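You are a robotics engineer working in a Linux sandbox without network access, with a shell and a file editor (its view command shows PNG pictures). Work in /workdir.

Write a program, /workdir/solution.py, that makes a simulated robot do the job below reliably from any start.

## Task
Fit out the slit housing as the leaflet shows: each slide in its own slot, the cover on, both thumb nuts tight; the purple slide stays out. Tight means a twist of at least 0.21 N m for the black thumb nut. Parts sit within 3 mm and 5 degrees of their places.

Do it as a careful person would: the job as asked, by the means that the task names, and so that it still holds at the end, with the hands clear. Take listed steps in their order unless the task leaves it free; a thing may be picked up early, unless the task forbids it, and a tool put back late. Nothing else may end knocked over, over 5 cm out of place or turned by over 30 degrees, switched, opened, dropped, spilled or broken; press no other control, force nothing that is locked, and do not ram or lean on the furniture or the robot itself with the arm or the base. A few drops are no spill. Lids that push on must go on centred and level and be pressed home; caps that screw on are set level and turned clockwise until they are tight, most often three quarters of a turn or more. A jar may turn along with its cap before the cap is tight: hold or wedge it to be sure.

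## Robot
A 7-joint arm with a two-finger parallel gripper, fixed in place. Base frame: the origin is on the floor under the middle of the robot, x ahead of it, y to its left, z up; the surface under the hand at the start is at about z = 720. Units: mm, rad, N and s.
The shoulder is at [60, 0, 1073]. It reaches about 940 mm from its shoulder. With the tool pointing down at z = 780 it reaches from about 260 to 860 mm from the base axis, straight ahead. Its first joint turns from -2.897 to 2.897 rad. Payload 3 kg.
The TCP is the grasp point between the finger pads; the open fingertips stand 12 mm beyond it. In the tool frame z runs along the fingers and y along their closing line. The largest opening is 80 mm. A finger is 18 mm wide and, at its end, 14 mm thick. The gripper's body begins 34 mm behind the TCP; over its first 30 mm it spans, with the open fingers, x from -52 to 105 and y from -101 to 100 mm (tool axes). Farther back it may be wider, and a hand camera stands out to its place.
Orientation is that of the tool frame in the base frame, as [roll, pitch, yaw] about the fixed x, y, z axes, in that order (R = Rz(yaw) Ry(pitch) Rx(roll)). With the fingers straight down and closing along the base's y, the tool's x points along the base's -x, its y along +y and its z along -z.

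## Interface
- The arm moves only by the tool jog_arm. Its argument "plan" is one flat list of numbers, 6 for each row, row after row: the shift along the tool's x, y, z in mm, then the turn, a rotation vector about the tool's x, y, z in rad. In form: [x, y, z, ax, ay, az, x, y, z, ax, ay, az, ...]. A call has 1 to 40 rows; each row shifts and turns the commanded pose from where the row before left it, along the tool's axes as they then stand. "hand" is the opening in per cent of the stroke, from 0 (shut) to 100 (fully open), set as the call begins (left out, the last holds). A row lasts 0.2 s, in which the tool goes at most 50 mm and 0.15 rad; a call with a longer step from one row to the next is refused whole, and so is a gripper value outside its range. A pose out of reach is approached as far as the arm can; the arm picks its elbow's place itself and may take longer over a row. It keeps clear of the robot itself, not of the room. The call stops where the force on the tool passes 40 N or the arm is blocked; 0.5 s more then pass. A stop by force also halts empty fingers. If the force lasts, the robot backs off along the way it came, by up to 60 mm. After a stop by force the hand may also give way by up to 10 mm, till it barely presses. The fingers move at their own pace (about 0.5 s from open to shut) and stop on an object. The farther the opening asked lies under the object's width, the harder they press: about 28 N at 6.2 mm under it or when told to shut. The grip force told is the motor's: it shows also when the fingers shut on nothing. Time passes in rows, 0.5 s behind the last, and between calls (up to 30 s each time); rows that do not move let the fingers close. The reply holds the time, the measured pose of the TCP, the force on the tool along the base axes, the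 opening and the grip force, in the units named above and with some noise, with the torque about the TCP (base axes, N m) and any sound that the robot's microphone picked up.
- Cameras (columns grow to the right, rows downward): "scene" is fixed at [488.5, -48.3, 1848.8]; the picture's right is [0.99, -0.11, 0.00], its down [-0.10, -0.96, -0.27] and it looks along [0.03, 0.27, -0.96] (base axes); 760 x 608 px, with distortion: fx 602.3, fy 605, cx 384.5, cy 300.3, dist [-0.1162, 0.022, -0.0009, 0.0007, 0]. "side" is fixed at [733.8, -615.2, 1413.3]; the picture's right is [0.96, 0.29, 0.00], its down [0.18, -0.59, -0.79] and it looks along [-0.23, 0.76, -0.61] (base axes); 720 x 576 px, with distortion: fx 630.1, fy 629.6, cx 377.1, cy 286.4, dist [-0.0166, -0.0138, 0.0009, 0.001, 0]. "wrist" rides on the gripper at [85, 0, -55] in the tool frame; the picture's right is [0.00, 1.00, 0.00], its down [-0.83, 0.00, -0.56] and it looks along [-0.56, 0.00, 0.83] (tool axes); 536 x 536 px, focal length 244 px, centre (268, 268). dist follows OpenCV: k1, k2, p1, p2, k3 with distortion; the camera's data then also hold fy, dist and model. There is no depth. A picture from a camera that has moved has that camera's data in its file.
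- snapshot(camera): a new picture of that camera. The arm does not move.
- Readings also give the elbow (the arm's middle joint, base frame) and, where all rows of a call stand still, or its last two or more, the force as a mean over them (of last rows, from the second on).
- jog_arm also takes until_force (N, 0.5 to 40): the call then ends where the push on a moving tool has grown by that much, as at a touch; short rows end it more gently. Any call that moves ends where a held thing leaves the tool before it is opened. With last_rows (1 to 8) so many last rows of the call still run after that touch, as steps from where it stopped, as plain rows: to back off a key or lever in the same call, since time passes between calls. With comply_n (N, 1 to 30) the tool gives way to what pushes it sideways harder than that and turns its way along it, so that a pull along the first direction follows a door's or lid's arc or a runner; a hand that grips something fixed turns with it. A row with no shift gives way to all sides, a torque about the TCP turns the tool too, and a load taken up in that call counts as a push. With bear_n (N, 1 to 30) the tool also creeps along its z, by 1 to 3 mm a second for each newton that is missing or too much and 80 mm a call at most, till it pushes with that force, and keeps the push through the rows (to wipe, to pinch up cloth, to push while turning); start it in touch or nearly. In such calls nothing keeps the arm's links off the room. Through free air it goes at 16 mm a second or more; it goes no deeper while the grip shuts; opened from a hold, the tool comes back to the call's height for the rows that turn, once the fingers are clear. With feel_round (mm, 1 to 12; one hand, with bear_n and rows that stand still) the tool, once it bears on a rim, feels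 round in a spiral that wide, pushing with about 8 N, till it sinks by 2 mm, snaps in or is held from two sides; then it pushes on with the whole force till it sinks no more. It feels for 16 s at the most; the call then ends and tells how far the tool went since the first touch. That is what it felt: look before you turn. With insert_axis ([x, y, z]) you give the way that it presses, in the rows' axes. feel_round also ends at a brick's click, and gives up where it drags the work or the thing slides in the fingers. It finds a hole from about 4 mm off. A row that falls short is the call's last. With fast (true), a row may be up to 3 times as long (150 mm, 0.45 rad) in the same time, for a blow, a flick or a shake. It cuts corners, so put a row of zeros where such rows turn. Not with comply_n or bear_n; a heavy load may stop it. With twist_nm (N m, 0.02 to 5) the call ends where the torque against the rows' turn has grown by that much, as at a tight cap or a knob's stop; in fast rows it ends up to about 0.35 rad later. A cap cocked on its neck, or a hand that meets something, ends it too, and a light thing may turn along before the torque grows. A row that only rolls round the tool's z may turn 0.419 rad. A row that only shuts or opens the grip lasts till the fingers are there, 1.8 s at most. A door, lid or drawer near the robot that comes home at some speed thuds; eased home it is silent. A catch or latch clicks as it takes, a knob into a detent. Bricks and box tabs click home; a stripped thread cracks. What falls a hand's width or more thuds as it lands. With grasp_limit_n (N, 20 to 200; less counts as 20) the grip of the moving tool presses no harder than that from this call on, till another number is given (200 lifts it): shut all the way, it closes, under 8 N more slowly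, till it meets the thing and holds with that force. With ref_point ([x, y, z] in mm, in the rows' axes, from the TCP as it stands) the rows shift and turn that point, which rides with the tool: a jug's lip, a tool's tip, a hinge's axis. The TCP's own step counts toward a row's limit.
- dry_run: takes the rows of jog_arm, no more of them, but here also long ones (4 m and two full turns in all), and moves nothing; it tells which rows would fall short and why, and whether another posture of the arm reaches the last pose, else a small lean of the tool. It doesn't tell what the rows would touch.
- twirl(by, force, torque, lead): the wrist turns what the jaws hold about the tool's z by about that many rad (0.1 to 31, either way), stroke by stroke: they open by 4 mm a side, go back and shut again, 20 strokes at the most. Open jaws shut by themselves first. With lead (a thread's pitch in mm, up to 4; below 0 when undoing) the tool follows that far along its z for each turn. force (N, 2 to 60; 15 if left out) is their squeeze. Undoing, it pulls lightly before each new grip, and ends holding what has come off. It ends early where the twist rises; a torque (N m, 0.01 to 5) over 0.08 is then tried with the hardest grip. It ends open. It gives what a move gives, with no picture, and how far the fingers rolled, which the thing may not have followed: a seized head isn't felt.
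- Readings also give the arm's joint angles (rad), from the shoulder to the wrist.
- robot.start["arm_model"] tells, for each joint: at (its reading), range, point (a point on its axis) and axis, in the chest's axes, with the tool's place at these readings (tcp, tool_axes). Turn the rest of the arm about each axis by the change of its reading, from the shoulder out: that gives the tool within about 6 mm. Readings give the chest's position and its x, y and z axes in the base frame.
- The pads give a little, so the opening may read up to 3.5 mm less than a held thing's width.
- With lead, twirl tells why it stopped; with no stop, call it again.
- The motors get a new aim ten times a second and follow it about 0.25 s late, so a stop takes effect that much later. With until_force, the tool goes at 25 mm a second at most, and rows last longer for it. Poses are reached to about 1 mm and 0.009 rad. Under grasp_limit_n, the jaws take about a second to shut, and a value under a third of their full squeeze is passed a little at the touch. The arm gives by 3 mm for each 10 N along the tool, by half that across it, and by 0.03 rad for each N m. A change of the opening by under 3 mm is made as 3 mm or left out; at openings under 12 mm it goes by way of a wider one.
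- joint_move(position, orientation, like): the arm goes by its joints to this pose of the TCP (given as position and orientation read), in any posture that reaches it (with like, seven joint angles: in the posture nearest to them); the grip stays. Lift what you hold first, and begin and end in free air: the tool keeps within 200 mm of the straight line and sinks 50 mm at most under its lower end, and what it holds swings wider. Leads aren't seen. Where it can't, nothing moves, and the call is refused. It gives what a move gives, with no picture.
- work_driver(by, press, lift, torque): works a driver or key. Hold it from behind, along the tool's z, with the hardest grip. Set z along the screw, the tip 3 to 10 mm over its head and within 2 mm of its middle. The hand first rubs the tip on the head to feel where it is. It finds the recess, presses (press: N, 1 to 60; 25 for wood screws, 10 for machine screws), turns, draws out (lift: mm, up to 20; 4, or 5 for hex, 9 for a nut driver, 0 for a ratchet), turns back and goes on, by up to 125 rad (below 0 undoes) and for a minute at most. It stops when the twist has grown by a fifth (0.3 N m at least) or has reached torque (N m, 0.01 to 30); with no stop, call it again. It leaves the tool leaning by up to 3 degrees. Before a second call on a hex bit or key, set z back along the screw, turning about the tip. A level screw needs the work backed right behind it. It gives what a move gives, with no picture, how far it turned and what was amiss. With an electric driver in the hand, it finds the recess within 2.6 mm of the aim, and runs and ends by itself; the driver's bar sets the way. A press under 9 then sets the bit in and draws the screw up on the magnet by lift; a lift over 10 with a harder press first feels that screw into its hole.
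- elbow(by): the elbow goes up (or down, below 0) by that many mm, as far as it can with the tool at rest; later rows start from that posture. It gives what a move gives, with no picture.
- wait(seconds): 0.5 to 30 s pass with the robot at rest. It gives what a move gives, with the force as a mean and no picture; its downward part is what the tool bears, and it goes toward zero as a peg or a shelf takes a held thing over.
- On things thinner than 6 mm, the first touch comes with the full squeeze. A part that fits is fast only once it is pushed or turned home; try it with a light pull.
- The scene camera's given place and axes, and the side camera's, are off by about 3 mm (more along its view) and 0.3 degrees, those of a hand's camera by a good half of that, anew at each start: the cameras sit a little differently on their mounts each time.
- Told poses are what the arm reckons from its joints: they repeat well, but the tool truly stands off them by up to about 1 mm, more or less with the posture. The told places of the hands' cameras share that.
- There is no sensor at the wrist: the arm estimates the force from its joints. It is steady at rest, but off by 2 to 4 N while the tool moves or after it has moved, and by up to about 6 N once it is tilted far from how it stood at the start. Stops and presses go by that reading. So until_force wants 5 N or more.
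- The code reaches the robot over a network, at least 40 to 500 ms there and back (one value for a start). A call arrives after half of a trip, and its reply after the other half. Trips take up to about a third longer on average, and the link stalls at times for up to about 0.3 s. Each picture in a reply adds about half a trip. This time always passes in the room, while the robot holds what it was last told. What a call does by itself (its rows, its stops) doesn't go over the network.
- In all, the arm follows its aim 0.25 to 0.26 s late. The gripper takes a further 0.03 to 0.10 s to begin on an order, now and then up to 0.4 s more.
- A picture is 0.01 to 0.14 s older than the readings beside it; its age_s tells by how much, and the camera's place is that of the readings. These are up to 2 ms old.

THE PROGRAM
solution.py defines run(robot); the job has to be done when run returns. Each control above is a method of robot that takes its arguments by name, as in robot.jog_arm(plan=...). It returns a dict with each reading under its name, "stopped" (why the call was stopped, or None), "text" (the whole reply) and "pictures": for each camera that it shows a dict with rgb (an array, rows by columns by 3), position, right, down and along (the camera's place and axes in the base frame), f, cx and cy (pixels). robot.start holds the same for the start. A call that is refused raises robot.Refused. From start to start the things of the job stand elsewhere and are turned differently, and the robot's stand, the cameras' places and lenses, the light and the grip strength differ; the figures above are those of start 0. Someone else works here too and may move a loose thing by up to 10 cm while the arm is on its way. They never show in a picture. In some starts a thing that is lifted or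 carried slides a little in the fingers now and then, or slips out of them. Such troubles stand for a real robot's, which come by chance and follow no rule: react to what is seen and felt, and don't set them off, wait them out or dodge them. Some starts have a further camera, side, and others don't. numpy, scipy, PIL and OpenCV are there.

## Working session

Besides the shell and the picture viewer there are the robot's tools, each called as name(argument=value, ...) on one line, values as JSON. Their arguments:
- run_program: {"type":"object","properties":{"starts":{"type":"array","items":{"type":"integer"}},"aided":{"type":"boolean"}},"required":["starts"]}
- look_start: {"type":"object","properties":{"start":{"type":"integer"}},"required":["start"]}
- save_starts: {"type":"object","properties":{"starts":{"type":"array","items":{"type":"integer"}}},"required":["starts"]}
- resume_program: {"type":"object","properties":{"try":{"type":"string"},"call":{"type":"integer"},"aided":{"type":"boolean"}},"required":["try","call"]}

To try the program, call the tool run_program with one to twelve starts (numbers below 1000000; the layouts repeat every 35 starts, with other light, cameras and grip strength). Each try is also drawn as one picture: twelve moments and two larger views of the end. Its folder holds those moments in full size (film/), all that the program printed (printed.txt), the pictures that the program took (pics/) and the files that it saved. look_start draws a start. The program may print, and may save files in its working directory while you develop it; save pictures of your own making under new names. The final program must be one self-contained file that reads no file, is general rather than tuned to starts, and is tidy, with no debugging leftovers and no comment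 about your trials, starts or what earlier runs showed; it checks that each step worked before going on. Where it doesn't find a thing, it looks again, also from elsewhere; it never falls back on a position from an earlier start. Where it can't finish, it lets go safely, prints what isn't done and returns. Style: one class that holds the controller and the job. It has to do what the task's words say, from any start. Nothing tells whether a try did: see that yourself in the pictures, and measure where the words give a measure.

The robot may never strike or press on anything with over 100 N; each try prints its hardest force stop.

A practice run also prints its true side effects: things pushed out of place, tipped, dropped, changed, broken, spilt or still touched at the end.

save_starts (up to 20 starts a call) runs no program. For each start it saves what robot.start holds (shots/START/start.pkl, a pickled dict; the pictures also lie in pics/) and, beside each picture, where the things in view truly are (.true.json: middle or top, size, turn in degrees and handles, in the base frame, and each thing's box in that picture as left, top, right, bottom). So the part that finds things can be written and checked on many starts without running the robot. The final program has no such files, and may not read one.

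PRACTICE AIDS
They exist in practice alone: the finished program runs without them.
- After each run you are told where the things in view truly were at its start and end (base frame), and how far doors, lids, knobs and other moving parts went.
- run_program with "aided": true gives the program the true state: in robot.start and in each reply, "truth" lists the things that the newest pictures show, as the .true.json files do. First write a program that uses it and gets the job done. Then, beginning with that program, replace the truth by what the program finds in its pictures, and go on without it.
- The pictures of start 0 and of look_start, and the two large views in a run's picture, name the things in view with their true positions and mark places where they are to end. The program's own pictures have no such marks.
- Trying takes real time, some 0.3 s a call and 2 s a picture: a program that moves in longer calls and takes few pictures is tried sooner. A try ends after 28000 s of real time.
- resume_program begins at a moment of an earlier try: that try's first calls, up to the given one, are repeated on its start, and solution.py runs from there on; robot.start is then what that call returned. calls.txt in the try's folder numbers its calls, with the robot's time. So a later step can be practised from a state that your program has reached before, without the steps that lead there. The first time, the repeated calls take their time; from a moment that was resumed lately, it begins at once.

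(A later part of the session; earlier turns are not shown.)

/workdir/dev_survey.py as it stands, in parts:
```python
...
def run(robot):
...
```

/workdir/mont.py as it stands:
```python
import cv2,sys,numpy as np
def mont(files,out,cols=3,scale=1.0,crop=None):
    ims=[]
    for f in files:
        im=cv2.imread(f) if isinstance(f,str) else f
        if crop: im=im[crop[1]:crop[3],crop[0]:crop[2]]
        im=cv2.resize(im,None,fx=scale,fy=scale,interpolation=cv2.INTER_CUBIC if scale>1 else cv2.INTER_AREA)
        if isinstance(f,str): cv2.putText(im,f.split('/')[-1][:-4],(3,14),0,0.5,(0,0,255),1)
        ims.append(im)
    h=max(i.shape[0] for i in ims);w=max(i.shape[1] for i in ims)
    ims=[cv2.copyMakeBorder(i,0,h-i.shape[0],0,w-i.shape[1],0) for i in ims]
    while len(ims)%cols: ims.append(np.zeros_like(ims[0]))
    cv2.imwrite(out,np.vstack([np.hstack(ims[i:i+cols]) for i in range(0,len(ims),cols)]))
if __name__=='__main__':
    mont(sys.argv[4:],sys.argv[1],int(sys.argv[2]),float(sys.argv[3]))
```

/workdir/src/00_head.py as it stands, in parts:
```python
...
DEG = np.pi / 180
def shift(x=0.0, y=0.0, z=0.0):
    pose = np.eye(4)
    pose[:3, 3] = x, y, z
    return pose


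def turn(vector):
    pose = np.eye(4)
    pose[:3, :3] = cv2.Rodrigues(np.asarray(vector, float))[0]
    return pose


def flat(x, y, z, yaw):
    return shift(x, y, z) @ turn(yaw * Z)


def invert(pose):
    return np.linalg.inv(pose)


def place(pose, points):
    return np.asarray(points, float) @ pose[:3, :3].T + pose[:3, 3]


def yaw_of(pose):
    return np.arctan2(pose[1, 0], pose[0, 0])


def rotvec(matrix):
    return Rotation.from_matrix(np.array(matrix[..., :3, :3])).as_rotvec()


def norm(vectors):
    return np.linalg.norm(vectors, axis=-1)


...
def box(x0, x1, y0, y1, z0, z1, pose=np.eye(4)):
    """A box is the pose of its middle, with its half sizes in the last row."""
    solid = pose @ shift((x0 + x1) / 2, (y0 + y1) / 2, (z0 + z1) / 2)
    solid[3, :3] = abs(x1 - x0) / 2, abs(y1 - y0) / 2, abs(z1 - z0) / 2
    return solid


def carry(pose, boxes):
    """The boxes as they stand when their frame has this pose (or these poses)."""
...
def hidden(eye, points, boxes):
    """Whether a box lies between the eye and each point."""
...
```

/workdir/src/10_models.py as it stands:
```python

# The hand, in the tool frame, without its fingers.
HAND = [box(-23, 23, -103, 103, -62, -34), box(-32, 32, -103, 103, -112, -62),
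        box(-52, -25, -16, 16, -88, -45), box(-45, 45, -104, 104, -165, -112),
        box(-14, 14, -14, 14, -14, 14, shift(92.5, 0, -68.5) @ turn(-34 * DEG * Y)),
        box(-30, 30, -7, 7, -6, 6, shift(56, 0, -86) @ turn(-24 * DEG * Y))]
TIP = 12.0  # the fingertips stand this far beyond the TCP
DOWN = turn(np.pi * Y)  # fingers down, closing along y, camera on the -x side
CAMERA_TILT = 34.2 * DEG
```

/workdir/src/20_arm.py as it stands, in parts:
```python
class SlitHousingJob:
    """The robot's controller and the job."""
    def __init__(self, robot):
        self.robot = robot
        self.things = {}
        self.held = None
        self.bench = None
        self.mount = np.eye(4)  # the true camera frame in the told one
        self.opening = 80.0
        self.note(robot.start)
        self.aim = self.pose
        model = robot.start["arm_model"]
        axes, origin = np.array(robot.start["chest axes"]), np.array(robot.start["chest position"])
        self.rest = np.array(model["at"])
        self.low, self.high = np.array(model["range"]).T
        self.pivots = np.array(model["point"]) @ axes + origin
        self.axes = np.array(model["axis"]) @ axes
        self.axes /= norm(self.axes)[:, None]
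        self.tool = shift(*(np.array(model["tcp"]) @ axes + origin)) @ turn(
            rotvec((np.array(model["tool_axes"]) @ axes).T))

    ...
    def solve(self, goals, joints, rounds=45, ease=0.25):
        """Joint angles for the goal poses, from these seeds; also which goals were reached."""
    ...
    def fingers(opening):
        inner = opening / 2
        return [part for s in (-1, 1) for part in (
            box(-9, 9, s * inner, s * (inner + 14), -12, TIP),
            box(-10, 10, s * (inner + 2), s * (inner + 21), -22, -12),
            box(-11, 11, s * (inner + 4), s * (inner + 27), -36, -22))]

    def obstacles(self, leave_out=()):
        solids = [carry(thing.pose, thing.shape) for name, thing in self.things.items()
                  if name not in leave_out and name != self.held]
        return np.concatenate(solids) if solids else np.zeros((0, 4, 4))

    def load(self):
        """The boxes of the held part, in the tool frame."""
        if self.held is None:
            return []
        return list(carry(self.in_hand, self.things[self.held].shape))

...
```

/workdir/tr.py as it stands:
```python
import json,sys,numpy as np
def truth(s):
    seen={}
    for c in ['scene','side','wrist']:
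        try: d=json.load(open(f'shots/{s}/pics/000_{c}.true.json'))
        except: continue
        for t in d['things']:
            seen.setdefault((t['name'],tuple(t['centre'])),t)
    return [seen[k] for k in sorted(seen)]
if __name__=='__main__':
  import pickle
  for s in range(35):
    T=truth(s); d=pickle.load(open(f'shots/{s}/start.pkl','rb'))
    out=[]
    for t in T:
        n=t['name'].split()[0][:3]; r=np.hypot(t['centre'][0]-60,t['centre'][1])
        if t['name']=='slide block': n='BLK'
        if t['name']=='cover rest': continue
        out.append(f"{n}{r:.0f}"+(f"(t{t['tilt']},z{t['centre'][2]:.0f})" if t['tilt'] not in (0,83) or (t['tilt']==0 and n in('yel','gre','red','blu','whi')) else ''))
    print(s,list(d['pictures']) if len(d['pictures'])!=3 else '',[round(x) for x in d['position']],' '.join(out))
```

View /workdir/v/a.png

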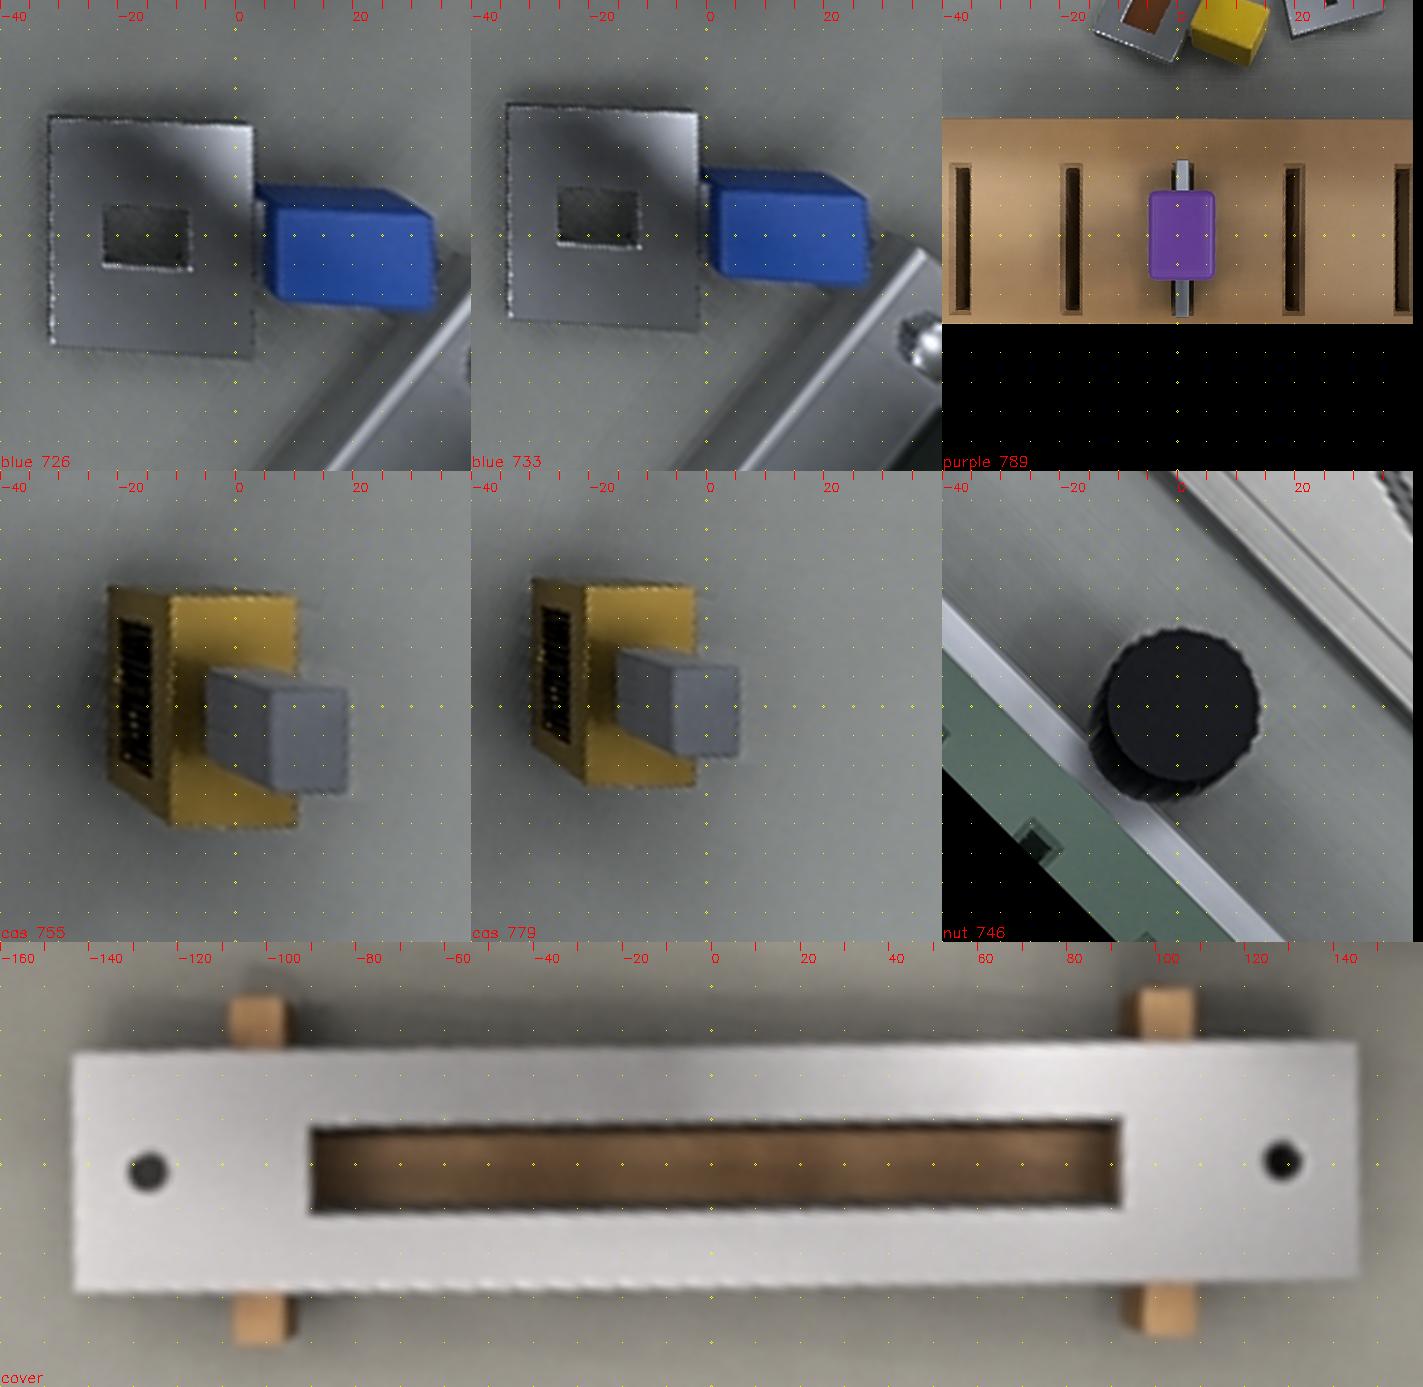

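```bash
cd /workdir; cat >> src/00_head.py <<'E'

def edge(a, b, one, two=None, dark=(0, 0, 0), step=3.0):
    """Points on an edge: place, direction, the normals of its faces, and its dark side if known."""
    a, b = np.array(a, float), np.array(b, float)
    count = max(2, round(norm(b - a) / step))
    along = (b - a) / norm(b - a)
    return [[a + (b - a) * (0.08 + 0.84 * (i + 0.5) / count), along, one, one if two is None else two, dark]
            for i in range(count)]


def box_edges(solid, step=3.0, keep=lambda point: True):
    axes, half, points = solid[:3, :3].T, solid[3, :3], []
    for i, s, t in itertools.product(range(3), (-1, 1), (-1, 1)):
        j, k = (i + 1) % 3, (i + 2) % 3
        middle = solid[:3, 3] + s * half[j] * axes[j] + t * half[k] * axes[k]
        if keep(middle):
            points += edge(middle - half[i] * axes[i], middle + half[i] * axes[i], s * axes[j], t * axes[k], step=step)
    return points


def opening_edges(x, half_x, half_y, z, chamfer=(0.0, 0.0), step=5.0):
    """The dark outline of a rectangular hole in a level face; the chamfer is (width, depth)."""
    points = []
    for out, half, along, length in ((X, half_x, Y, half_y), (-X, half_x, Y, half_y),
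                                     (Y, half_y, X, half_x), (-Y, half_y, X, half_x)):
        low = x * X + half * out + (z - chamfer[1]) * Z
        slope = chamfer[0] * Z - chamfer[1] * out if chamfer[0] else Z
        points += edge(low - length * along, low + length * along, slope, dark=-out, step=step)
        if chamfer[0]:
            rim = low + chamfer[0] * out + chamfer[1] * Z
            points += edge(rim - length * along, rim + length * along, -slope, dark=-out, step=step)
    return points


def circle_edges(x, radius, z, count, faces=lambda out: (Z, Z)):
    outs = [np.cos(a) * X + np.sin(a) * Y for a in np.arange(count) * 2 * np.pi / count]
    return [[x * X + radius * out + z * Z, np.cross(Z, out), *faces(out), -out] for out in outs]


def disc(radius, z0, z1, x=0.0):
    return [box(-radius, radius, -0.6 * radius, 0.6 * radius, z0, z1, flat(x, 0, 0, a * DEG)) for a in (0, 60, 120)]


def model(shape, edges, screens=None):
    return SimpleNamespace(shape=shape, edges=np.array(edges, float), screens=shape if screens is None else screens)

E
cat >> src/10_models.py <<'E'

# The things.  Slides and cassettes have z from the foot to the tab; the others stand on z = 0.
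BENCH_Z = 720.0
TOP = 48.0  # of the housing
SLOTS = (-48.0, -24.0, 0.0, 24.0, 48.0)
POCKETS = (-81.5, 81.5)
STUDS = (-127.5, 127.5)
STUD_TOP = TOP + 20.0
LENGTH, SHOULDER = 59.0, 34.0  # of a slide or cassette, and where its tab begins
TAB = box(-6, 6, -8, 8, SHOULDER, LENGTH)
PLATE = box(-1.5, 1.5, -20, 20, 0, SHOULDER)
CASE = box(-11, 11, -20, 20, 0, SHOULDER)
BODY = box(-145, 145, -30, 30, 0, TOP)
WOOD = box(-100, 100, -35, 35, 0, 32)
LID = box(-145, 145, -27, 27, 0, 6)
REST_TOP = 14.0
BOARD = shift(0, 0, 4.5) @ turn(60 * DEG * X)  # the leaflet's face, from the middle of its lower edge
MODELS = {
    "slide": model([PLATE, TAB], box_edges(PLATE, 4, lambda p: p[0] != 0) + box_edges(TAB, 3)),
    "cassette": model([CASE, TAB], box_edges(CASE, 4) + box_edges(TAB, 3)),
    "nut": model(disc(14, 11, 26) + disc(10, 0, 11), circle_edges(0, 13.3, 26, 36, lambda out: (-out, -out))
                 + circle_edges(0, 13.3, 11, 36, lambda out: (out, out)), []),
    "cover": model([LID], box_edges(LID, 8, lambda p: p[2] == 6) + opening_edges(0, 91, 10, 6, step=8)
                   + [p for x in STUDS for p in circle_edges(x, 4.5, 6, 12)], []),
    "rest": model([box(-102, 102, -12, 12, 0, 8)] + [box(x - 8, x + 8, -41, 41, 0, REST_TOP) for x in (-102, 102)], []),
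    "block": model([WOOD], box_edges(WOOD, 8, lambda p: p[2] == 32)
                   + [p for x in np.arange(-80, 81, 32) for p in opening_edges(x, 2, 20.5, 32, (1, 2), 8)], []),
    "housing": model([BODY, box(-165, 165, -50, 50, 0, 6), box(-158, -145, -17, 17, 10, 44), box(145, 172, -13, 13, 14, 40)]
                     + [box(x - 3.5, x + 3.5, -3.5, 3.5, TOP, STUD_TOP) for x in STUDS]
                     + [box(x - 5, x + 5, y - 5, y + 5, 6, 11) for x in (-155, 155) for y in (-40, 40)],
                     box_edges(BODY, 8, lambda p: p[2] == TOP)
                     + [p for x in SLOTS for p in opening_edges(x, 2, 20.5, TOP, (1, 2))]
                     + [p for x in POCKETS for p in opening_edges(x, 11.5, 20.5, TOP, (1, 2))], []),
    "leaflet": model([box(-211, 211, -2, 301, -6, 1, BOARD), box(-211, 211, 0, 195, 0, 4), box(-150, 150, 120, 195, 0, 200)],
                     [p for a, b in (((-210, 0), (210, 0)), ((-210, 0), (-210, 300)), ((210, 0), (210, 300)))
                      for p in edge(*place(BOARD, [(*a, 0), (*b, 0)]), BOARD[:3, 2], step=10)], []),
    "bench": model([box(-800, 800, -200, 900, -60, 0)], []),
}
E
cat > src/30_vision.py <<'E'

    # ------------------------------------------------------------ pictures

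    def view_of(self, picture, on_hand):
        told = shift(*picture["position"])
        told[:3, :3] = Rotation.from_matrix(
            np.array([picture["right"], picture["down"], picture["along"]]).T).as_matrix()
        image = cv2.GaussianBlur(np.asarray(picture["rgb"], np.float32), (0, 0), 0.6)
        view = SimpleNamespace(
            told=told, on_hand=on_hand, image=image, tool=self.pose, dist=picture.get("dist"),
            focal=np.array([picture["f"], picture.get("fy", picture["f"])]),
            centre=np.array([picture["cx"], picture["cy"]]) - 0.5,
            hand=carry(self.pose, HAND[:1] + self.fingers(max(0.0, self.width))))
        self.balance(view)
        return view

    def balance(self, view):
        """Scale the colours so that the bench reads 1, 1, 1."""
        if self.bench is None:
            grey = np.median(view.image.reshape(-1, 3), axis=0)
        else:
            spots = place(self.bench, [(x, y, 0) for x in range(-500, 520, 12) for y in range(-130, 250, 12)])
            screens = np.concatenate([view.hand, self.obstacles(["bench", "unknown"])])
            spots = spots[self.inside(view, self.project(view, spots))]
            spots = spots[~hidden(self.eye(view)[:3, 3], spots, screens)]
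            enough = len(spots) > 60 or self.grey is None
            grey = np.median(self.sample(view.image, self.project(view, spots)), axis=0) if enough else self.grey
            self.grey = grey if self.grey is None else self.grey
        view.rgb = view.image / np.maximum(grey, 20).astype(np.float32)

    def snap(self):
        return self.view_of(self.robot.snapshot(camera="wrist")["pictures"]["wrist"], True)

    def eye(self, view):
        return view.told @ self.mount if view.on_hand else view.told

    def project(self, view, points):
        local = place(invert(self.eye(view)), points)
        depth = local[..., 2:]
        plane = np.where(depth > 1, local[..., :2] / np.maximum(depth, 1), 9.0)
        if view.dist is not None:
            k1, k2, p1, p2, k3 = view.dist
            x, y = np.moveaxis(np.clip(plane, -1.3, 1.3), -1, 0)
            rr = x * x + y * y
            gain = 1 + rr * (k1 + rr * (k2 + rr * k3))
            plane = np.stack([x * gain + 2 * p1 * x * y + p2 * (rr + 2 * x * x),
                              y * gain + p1 * (rr + 2 * y * y) + 2 * p2 * x * y], -1)
        return plane * view.focal + view.centre

    @staticmethod
    def inside(view, pixels, border=3):
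        return ((pixels > border) & (pixels < np.array(view.image.shape[1::-1]) - 1 - border)).all(-1)

    @staticmethod
    def sample(image, pixels):
        count = pixels[..., 0].size
        grid = np.resize(pixels.astype(np.float32), (count // 1024 + 1, 1024, 2)) if count else np.zeros((1, 1, 2), "f")
        values = cv2.remap(image, grid, None, cv2.INTER_LINEAR, borderMode=cv2.BORDER_REPLICATE)
        return values.reshape(-1, *image.shape[2:])[:count].reshape(*pixels.shape[:-1], *image.shape[2:])

    # ------------------------------------------------------------ fitting models to edges

    def seen_edges(self, view, kind, pose, screens):
        """The model's edge points that this view can show."""
        edges, eye = MODELS[kind].edges, self.eye(view)[:3, 3]
        points = place(pose, edges[:, 0])
        toward = (eye - points) @ pose[:3, :3]
        facing = np.einsum("nj,nkj->nk", toward / norm(toward)[:, None], edges[:, 2:4]).max(1) > 0.02
        good = facing & self.inside(view, self.project(view, points))
        screens = np.concatenate([screens, view.hand, carry(pose, MODELS[kind].screens)])
        good[good] = ~hidden(eye, points[good], screens)
        return edges[good]

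    def match(self, view, edges, pose, reach):
        """Search across each edge point: its place, normal in the picture, miss in pixels and contrast."""
        points = place(pose, edges[:, 0])
        pixels = self.project(view, points)
        along = self.project(view, points + edges[:, 1] @ pose[:3, :3].T) - pixels
        normals = along[:, ::-1] * (1, -1) / np.maximum(norm(along), 1e-6)[:, None]
        side = ((self.project(view, points + edges[:, 4] @ pose[:3, :3].T) - pixels) * normals).sum(1)
        offsets = np.arange(-reach - 1.5, reach + 2, 0.5)
        profile = self.sample(view.rgb, pixels[:, None] + offsets[:, None] * normals[:, None])
        change = (profile[:, 2:] - profile[:, :-2]) / (0.35 + 0.65 * profile[:, 1:-1].mean(2, keepdims=True))
        light = change.mean(2)
        strength = np.hypot(light, 1.5 * norm(change - light[..., None]))
        sided = norm(edges[:, 4]) > 0
        strength[sided] = np.maximum(0, -light * np.sign(side)[:, None])[sided]
        before, peak, after = strength[:, :-2], strength[:, 1:-1], strength[:, 2:]
        offsets = offsets[2:-2]
        merit = (peak >= before) * (peak >= after) * peak / (peak + 0.15) * np.exp(-(offsets / (reach + 0.5)) ** 2)
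        best = np.arange(len(points)), merit.argmax(1)
        bend = np.minimum(before[best] + after[best] - 2 * peak[best], -1e-6)
        miss = offsets[best[1]] + np.clip(0.25 * (before[best] - after[best]) / bend, -0.5, 0.5)
        contrast = np.where(merit[best] > 0, peak[best] ** 2 / (peak[best] ** 2 + 0.04 ** 2), 0)
        return points, normals, miss, contrast

    def fit(self, kind, pose, views, slack, leave_out=(), reaches=(4, 3, 2, 2, 1.5), calibrate=False):
        """Move a model onto the edges in the views; `slack` is how far it may shift and turn in the base frame.

        Gives the pose and the share of the model's edges that were met.
        """
        screens = self.obstacles(["bench", "unknown", *leave_out])
        seen = [(view, self.seen_edges(view, kind, pose, screens)) for view in views]
        seen = [(view, edges) for view, edges in seen if len(edges) >= 8]
        if not seen:
            return pose, 0.0
        stiffness = 1 / np.r_[slack, [1.5] * 3 + [0.003] * 3 if calibrate else [1e-6] * 6] ** 2
        moved = np.r_[np.zeros(6), calibrate * self.mount[:3, 3], calibrate * rotvec(self.mount)]
        for reach in reaches:
            matrix, vector, met = np.diag(stiffness), -stiffness * moved, []
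            middle = place(pose, MODELS[kind].edges[:, 0].mean(0))
            for view, edges in seen:
                points, normals, miss, contrast = self.match(view, edges, pose, reach)
                eye = self.eye(view)
                local = place(invert(eye), points)
                slope = np.c_[normals, -(normals * local[:, :2]).sum(1) / local[:, 2]] * view.focal[0] / local[:, 2:]
                world = slope @ eye[:3, :3].T
                rows = np.c_[world, np.cross(points - middle, world), -slope, -np.cross(local, slope)]
                weight = contrast / (1 + (miss / (0.3 * reach)) ** 2)
                matrix += rows.T * weight @ rows
                vector += rows.T * weight @ miss
                met.append(contrast * np.exp(-(miss / max(1.0, view.focal[0] / local[:, 2].mean() * 0.7)) ** 2))
            step = np.linalg.solve(matrix, vector)
            moved += step
            pose = shift(*(middle + step[:3])) @ turn(step[3:6]) @ shift(*-middle) @ pose
            if calibrate:
                self.mount = self.mount @ shift(*step[6:9]) @ turn(step[9:])
        met = np.concatenate(met)
        return pose, met.sum() / (len(met) + 6)
E
sed -i 's/^        self.bench = None$/        self.bench = None\n        self.grey = None/' src/20_arm.py
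cat > build.sh <<'E'
cat src/*.py > core.py
E
sh build.sh; cat > off.py <<'E'
import pickle,glob,json,numpy as np,cv2,importlib
from core import *
from mont import mont
from tr import truth
np.set_printoptions(precision=2,suppress=True,linewidth=170)
class Fake:
    def __init__(s,n): s.start=pickle.load(open(f'shots/{n}/start.pkl','rb'))
def job(run):
    n=int(run.split('start')[1]); d=pickle.load(open(f'runs/{run}/log.pkl','rb'))
    j=SlitHousingJob(Fake(n%35)); j.bench=d['H']; V=[]
    for e in d['log']:
        j.pose=e['pose']; j.width=e['width']; v=j.view_of(e['pic'],True); v.tag=e['tag']; V.append(v)
    return j,V,truth(n%35)
def tpose(t):
    R=turn(t['yaw']*DEG*Z)@turn(t['tilt']*DEG*Y); return shift(*t['centre'])@R@shift(0,0,-t['size'][2]/2)
def overlay(j,v,items,centre=None,r=40,k=6,screens=None):
    if centre is None: x0=y0=0; im=v.image
    else:
        u=j.project(v,np.array([centre]))[0]; x0,y0=int(u[0])-r,int(u[1])-r
        im=cv2.copyMakeBorder(v.image,600,600,600,600,0)[y0+600:y0+600+2*r,x0+600:x0+600+2*r]
    im=cv2.resize(np.clip(im,0,255).astype(np.uint8)[...,::-1],None,fx=k,fy=k,interpolation=cv2.INTER_CUBIC)
    for kind,pose in items:
        if not len(MODELS[kind].edges): continue
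        e=j.seen_edges(v,kind,pose,np.zeros((0,4,4)))
        for u in j.project(v,place(pose,e[:,0])): cv2.circle(im,(int((u[0]-x0+.5)*k),int((u[1]-y0+.5)*k)),1 if k>2 else 0,(255,0,255),-1)
    return im
E
cat > t1.py <<'E'
from off import *
for n in range(12):
    j,V,T=job(f'009_start{n}')
    H=j.bench
    for it in range(2):
        H,sc=j.fit('housing',H,V,[10,10,.5,1e-4,1e-4,.05],reaches=(6,5,4,3,2,1.5,1.5) if it==0 else (2,1.5,1.5),calibrate=True)
    per=[j.fit('housing',H,[v],[10,10,1e-3,1e-4,1e-4,.05],reaches=(2,1.5,1.5)) for v in V]
    print(n,H[:3,3],round(yaw_of(H)/DEG,2),round(sc,2),j.mount[:3,3],rotvec(j.mount)/DEG,len(V),' '.join('%.1f,%.1f'%tuple((invert(H)@p)[:2,3]) for p,s in per if s>.3))
    if n==1: mont([overlay(j,V[i],[('housing',H)],place(H,[x,0,48]),80,4) for i,x in ((4,0),(7,100),(9,100))],'v/a.png',3)
E
python3 t1.py
```

```text
0 [512.63 187.24 722.31] -45.04 0.83 [ 0.25 -2.54 -1.54] [0.01 0.11 0.05] 10 0.2,0.3 0.0,-0.2 -0.0,-0.2 0.9,-0.0 -0.0,0.1 0.0,0.1 0.1,0.0 -0.3,-0.1
1 [441.81 257.85 721.57] -44.93 0.83 [ 0.39 -0.2  -0.5 ] [ 0.05  0.24 -0.19] 10 0.4,0.0 0.0,-0.1 -0.0,-0.0 0.5,-0.0 0.0,0.1 -0.1,0.1 0.2,0.1 -0.2,-0.0
2 [442.34 327.64 721.35] -45.04 0.82 [-0.63 -1.74 -1.06] [-0.15  0.13  0.06] 10 0.0,-0.0 -0.0,-0.1 0.2,-0.1 1.0,0.0 -0.1,-0.0 -0.1,0.1 0.4,0.1 -0.3,-0.1
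3 [406.4  293.28 721.88] -44.97 0.76 [-0.82 -1.73 -0.22] [0.05 0.06 0.03] 10 0.1,-0.2 0.2,-0.0 -0.0,-0.2 0.6,-0.0 -0.3,0.2 0.5,-0.1 0.1,0.3 -0.4,-0.2
4 [352.8  481.66 720.15] -44.98 0.37 [-1.38  1.69  3.32] [ 0.09 -0.24 -0.05] 10 0.0,-0.2 0.1,0.1 -0.4,-0.0 0.0,-0.6
5 [ 639.66 -130.84  718.39] -90.12 0.6 [-2.8  -0.67  3.76] [ 0.04 -0.16 -0.03] 10 -0.9,-0.0 0.2,-0.2 0.1,0.0 -0.1,0.1 0.8,0.0 -0.1,0.2 -0.1,0.0 0.1,-0.0
6 [583.32 258.02 721.99] -45.02 0.83 [-0.48 -0.54 -0.16] [ 0.04 -0.01 -0.03] 10 0.1,0.2 0.0,-0.3 -0.0,-0.0 0.4,-0.0 -0.2,0.2 0.1,-0.0 0.1,0.1 -0.2,-0.0
7 [546.73 292.29 718.55] -45.12 0.6 [-0.08  1.38  3.83] [-0.08 -0.05  0.18] 10 -0.9,0.0 0.2,-0.1 0.2,0.1 -0.3,0.1 0.9,0.0 -0.1,-0.3 -0.1,-0.3 -0.0,-0.5 0.6,-0.0
8 [229.47 599.4  718.13] -0.06 0.63 [-0.57  2.31  1.62] [ 0.28 -0.05 -0.06] 10 0.3,0.8 -0.0,0.0 -0.1,0.2 1.0,-0.0 -0.1,0.1 -0.1,-0.0 0.1,-0.1 0.3,0.0
9 [442.1  257.66 721.52] -44.97 0.76 [ 0.35 -0.19  0.84] [-0.11  0.2   0.19] 10 0.2,-0.1 0.3,-0.1 -0.2,-0.2 0.8,-0.0 -0.2,-0.0 0.1,0.1 0.3,0.1 -0.2,-0.1
10 [540.56 286.74 721.5 ] -44.77 0.37 [-2.03 -0.84  2.06] [-0.24 -0.04 -0.13] 10 1.0,0.3 0.3,0.0 0.0,-0.3 0.6,-0.0 -0.0,-0.2 0.4,-0.2 1.2,-0.4 -0.1,-0.3
11 [380.25 539.88 720.24] -3.14 0.47 [ 1.03 -2.1   5.09] [ 0.07 -0.06  0.34] 10 -0.6,-0.0 0.0,3.0 0.1,-0.1 -0.1,0.0 0.1,-1.6 0.0,-1.5 0.0,0.2 -0.1,0.3 0.0,-0.5
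```

View /workdir/v/a.png

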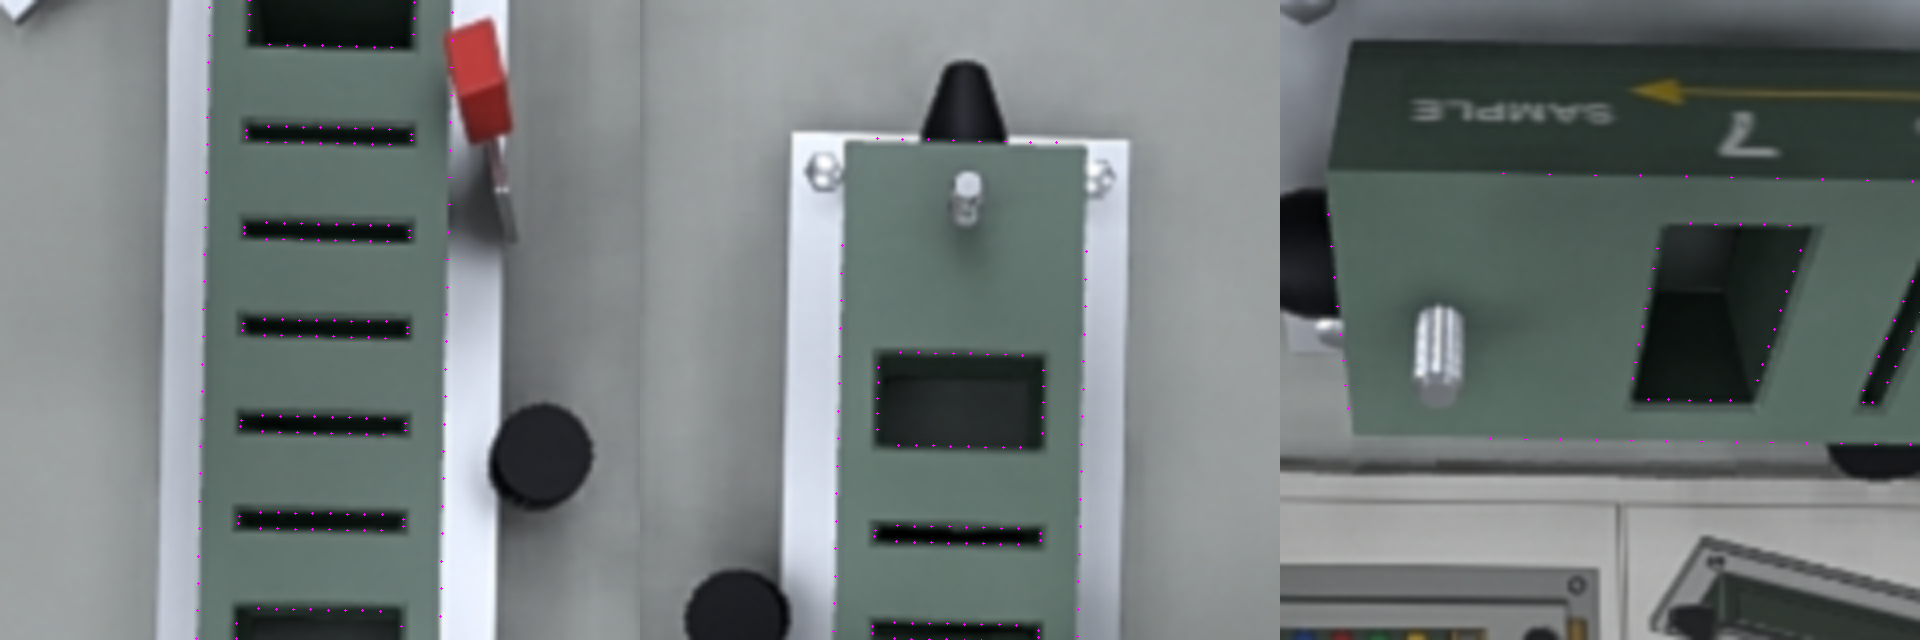

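```bash
cd /workdir; ls; cat src/00_head.py src/10_models.py
```

```text
H.pkl
base.py
build.sh
cam.py
coarse.py
core.py
dev_survey.py
mont.py
off.py
pics
prog.py
runs
shots
show_truth.py
solution.py
src
start0
t1.py
tr.py
v
"""Fit out the slit housing as its leaflet shows.

The hand's camera surveys the bench, and models of the things are fitted to the
edges in its pictures.  Grips and paths are planned against these models.  Units
are mm, rad and N; a pose is a 4 x 4 matrix in the robot's base frame.
"""
import itertools
from types import SimpleNamespace

import cv2
import numpy as np
from scipy.spatial.transform import Rotation

X, Y, Z = np.eye(3)
DEG = np.pi / 180


def shift(x=0.0, y=0.0, z=0.0):
    pose = np.eye(4)
    pose[:3, 3] = x, y, z
    return pose


def turn(vector):
    pose = np.eye(4)
    pose[:3, :3] = cv2.Rodrigues(np.asarray(vector, float))[0]
    return pose


def flat(x, y, z, yaw):
    return shift(x, y, z) @ turn(yaw * Z)


def invert(pose):
    return np.linalg.inv(pose)


def place(pose, points):
    return np.asarray(points, float) @ pose[:3, :3].T + pose[:3, 3]


def yaw_of(pose):
    return np.arctan2(pose[1, 0], pose[0, 0])


def rotvec(matrix):
    return Rotation.from_matrix(np.array(matrix[..., :3, :3])).as_rotvec()


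def norm(vectors):
    return np.linalg.norm(vectors, axis=-1)


def apart(a, b):
    """Distance and angle between two poses."""
    return norm(a[:3, 3] - b[:3, 3]), norm(rotvec(invert(a) @ b))


def blend(a, b, share):
    pose = a @ turn(share * rotvec(invert(a) @ b))
    pose[:3, 3] = a[:3, 3] + share * (b[:3, 3] - a[:3, 3])
    return pose


def box(x0, x1, y0, y1, z0, z1, pose=np.eye(4)):
    """A box is the pose of its middle, with its half sizes in the last row."""
    solid = pose @ shift((x0 + x1) / 2, (y0 + y1) / 2, (z0 + z1) / 2)
    solid[3, :3] = abs(x1 - x0) / 2, abs(y1 - y0) / 2, abs(z1 - z0) / 2
    return solid


def carry(pose, boxes):
    """The boxes as they stand when their frame has this pose (or these poses)."""
    boxes = np.array(boxes, float).reshape(-1, 4, 4)
    bare = boxes.copy()
    bare[:, 3, :3] = 0
    moved = np.asarray(pose)[..., None, :, :] @ bare
    moved[..., 3, :3] = boxes[:, 3, :3]
    return moved


def point_gaps(points, boxes):
    """Distance from each point to each box."""
    local = np.einsum("...kj,kji->...ki", points[..., None, :] - boxes[:, :3, 3], boxes[:, :3, :3])
    return norm(np.maximum(abs(local) - boxes[:, 3, :3], 0))


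def box_gaps(movers, fixed, far=30.0):
    """Least gap, up to `far`, between each set of movers (n, m, 4, 4) and the fixed boxes."""
    gaps = np.full(len(movers), far)
    near = point_gaps(movers[..., :3, 3], fixed) - norm(movers[..., 3, :3])[..., None] < far
    n, m, k = np.nonzero(near)
    a, b = movers[n, m], fixed[k]
    rot = a[:, :3, :3].transpose(0, 2, 1) @ b[:, :3, :3]
    offset = np.einsum("nj,nji->ni", b[:, :3, 3] - a[:, :3, 3], a[:, :3, :3])
    own, other = np.broadcast_to(np.eye(3), rot.shape), rot.transpose(0, 2, 1)
    axes = np.concatenate([own, other, np.cross(own[:, :, None], other[:, None]).reshape(-1, 9, 3)], 1)
    length = norm(axes)
    gap = abs(axes @ offset[..., None]) - abs(axes) @ a[:, 3, :3, None] - abs(axes @ rot) @ b[:, 3, :3, None]
    gap = np.where(length > 1e-3, gap[..., 0] / np.maximum(length, 1e-3), -np.inf)
    np.minimum.at(gaps, n, gap.max(1))
    return gaps


def hidden(eye, points, boxes):
    """Whether a box lies between the eye and each point."""
    if not len(boxes) or not len(points):
        return np.zeros(len(points), bool)
    start = np.einsum("kj,kji->ki", eye - boxes[:, :3, 3], boxes[:, :3, :3])
    ray = np.einsum("nj,kji->nki", points - eye, boxes[:, :3, :3])
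    ray[abs(ray) < 1e-9] = 1e-9
    half = boxes[:, 3, :3] - 0.15
    one, two = (-half - start) / ray, (half - start) / ray
    enter, leave = np.minimum(one, two).max(-1), np.maximum(one, two).min(-1)
    return ((enter < leave) & (enter < 1) & (enter > 0)).any(1)


def edge(a, b, one, two=None, dark=(0, 0, 0), step=3.0):
    """Points on an edge: place, direction, the normals of its faces, and its dark side if known."""
    a, b = np.array(a, float), np.array(b, float)
    count = max(2, round(norm(b - a) / step))
    along = (b - a) / norm(b - a)
    return [[a + (b - a) * (0.08 + 0.84 * (i + 0.5) / count), along, one, one if two is None else two, dark]
            for i in range(count)]


def box_edges(solid, step=3.0, keep=lambda point: True):
    axes, half, points = solid[:3, :3].T, solid[3, :3], []
    for i, s, t in itertools.product(range(3), (-1, 1), (-1, 1)):
        j, k = (i + 1) % 3, (i + 2) % 3
        middle = solid[:3, 3] + s * half[j] * axes[j] + t * half[k] * axes[k]
        if keep(middle):
            points += edge(middle - half[i] * axes[i], middle + half[i] * axes[i], s * axes[j], t * axes[k], step=step)
    return points


def opening_edges(x, half_x, half_y, z, chamfer=(0.0, 0.0), step=5.0):
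    """The dark outline of a rectangular hole in a level face; the chamfer is (width, depth)."""
    points = []
    for out, half, along, length in ((X, half_x, Y, half_y), (-X, half_x, Y, half_y),
                                     (Y, half_y, X, half_x), (-Y, half_y, X, half_x)):
        low = x * X + half * out + (z - chamfer[1]) * Z
        slope = chamfer[0] * Z - chamfer[1] * out if chamfer[0] else Z
        points += edge(low - length * along, low + length * along, slope, dark=-out, step=step)
        if chamfer[0]:
            rim = low + chamfer[0] * out + chamfer[1] * Z
            points += edge(rim - length * along, rim + length * along, -slope, dark=-out, step=step)
    return points


def circle_edges(x, radius, z, count, faces=lambda out: (Z, Z)):
    outs = [np.cos(a) * X + np.sin(a) * Y for a in np.arange(count) * 2 * np.pi / count]
    return [[x * X + radius * out + z * Z, np.cross(Z, out), *faces(out), -out] for out in outs]


def disc(radius, z0, z1, x=0.0):
    return [box(-radius, radius, -0.6 * radius, 0.6 * radius, z0, z1, flat(x, 0, 0, a * DEG)) for a in (0, 60, 120)]


def model(shape, edges, screens=None):
    return SimpleNamespace(shape=shape, edges=np.array(edges, float), screens=shape if screens is None else screens)


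# The hand, in the tool frame, without its fingers.
HAND = [box(-23, 23, -103, 103, -62, -34), box(-32, 32, -103, 103, -112, -62),
        box(-52, -25, -16, 16, -88, -45), box(-45, 45, -104, 104, -165, -112),
        box(-14, 14, -14, 14, -14, 14, shift(92.5, 0, -68.5) @ turn(-34 * DEG * Y)),
        box(-30, 30, -7, 7, -6, 6, shift(56, 0, -86) @ turn(-24 * DEG * Y))]
TIP = 12.0  # the fingertips stand this far beyond the TCP
DOWN = turn(np.pi * Y)  # fingers down, closing along y, camera on the -x side
CAMERA_TILT = 34.2 * DEG

# The things.  Slides and cassettes have z from the foot to the tab; the others stand on z = 0.
BENCH_Z = 720.0
TOP = 48.0  # of the housing
SLOTS = (-48.0, -24.0, 0.0, 24.0, 48.0)
POCKETS = (-81.5, 81.5)
STUDS = (-127.5, 127.5)
STUD_TOP = TOP + 20.0
LENGTH, SHOULDER = 59.0, 34.0  # of a slide or cassette, and where its tab begins
TAB = box(-6, 6, -8, 8, SHOULDER, LENGTH)
PLATE = box(-1.5, 1.5, -20, 20, 0, SHOULDER)
CASE = box(-11, 11, -20, 20, 0, SHOULDER)
BODY = box(-145, 145, -30, 30, 0, TOP)
WOOD = box(-100, 100, -35, 35, 0, 32)
LID = box(-145, 145, -27, 27, 0, 6)
REST_TOP = 14.0
BOARD = shift(0, 0, 4.5) @ turn(60 * DEG * X)  # the leaflet's face, from the middle of its lower edge
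MODELS = {
    "slide": model([PLATE, TAB], box_edges(PLATE, 4, lambda p: p[0] != 0) + box_edges(TAB, 3)),
    "cassette": model([CASE, TAB], box_edges(CASE, 4) + box_edges(TAB, 3)),
    "nut": model(disc(14, 11, 26) + disc(10, 0, 11), circle_edges(0, 13.3, 26, 36, lambda out: (-out, -out))
                 + circle_edges(0, 13.3, 11, 36, lambda out: (out, out)), []),
    "cover": model([LID], box_edges(LID, 8, lambda p: p[2] == 6) + opening_edges(0, 91, 10, 6, step=8)
                   + [p for x in STUDS for p in circle_edges(x, 4.5, 6, 12)], []),
    "rest": model([box(-102, 102, -12, 12, 0, 8)] + [box(x - 8, x + 8, -41, 41, 0, REST_TOP) for x in (-102, 102)], []),
    "block": model([WOOD], box_edges(WOOD, 8, lambda p: p[2] == 32)
                   + [p for x in np.arange(-80, 81, 32) for p in opening_edges(x, 2, 20.5, 32, (1, 2), 8)], []),
    "housing": model([BODY, box(-165, 165, -50, 50, 0, 6), box(-158, -145, -17, 17, 10, 44), box(145, 172, -13, 13, 14, 40)]
                     + [box(x - 3.5, x + 3.5, -3.5, 3.5, TOP, STUD_TOP) for x in STUDS]
                     + [box(x - 5, x + 5, y - 5, y + 5, 6, 11) for x in (-155, 155) for y in (-40, 40)],
                     box_edges(BODY, 8, lambda p: p[2] == TOP)
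                     + [p for x in SLOTS for p in opening_edges(x, 2, 20.5, TOP, (1, 2))]
                     + [p for x in POCKETS for p in opening_edges(x, 11.5, 20.5, TOP, (1, 2))], []),
    "leaflet": model([box(-211, 211, -2, 301, -6, 1, BOARD), box(-211, 211, 0, 195, 0, 4), box(-150, 150, 120, 195, 0, 200)],
                     [p for a, b in (((-210, 0), (210, 0)), ((-210, 0), (-210, 300)), ((210, 0), (210, 300)))
                      for p in edge(*place(BOARD, [(*a, 0), (*b, 0)]), BOARD[:3, 2], step=10)], []),
    "bench": model([box(-800, 800, -200, 900, -60, 0)], []),
}
```

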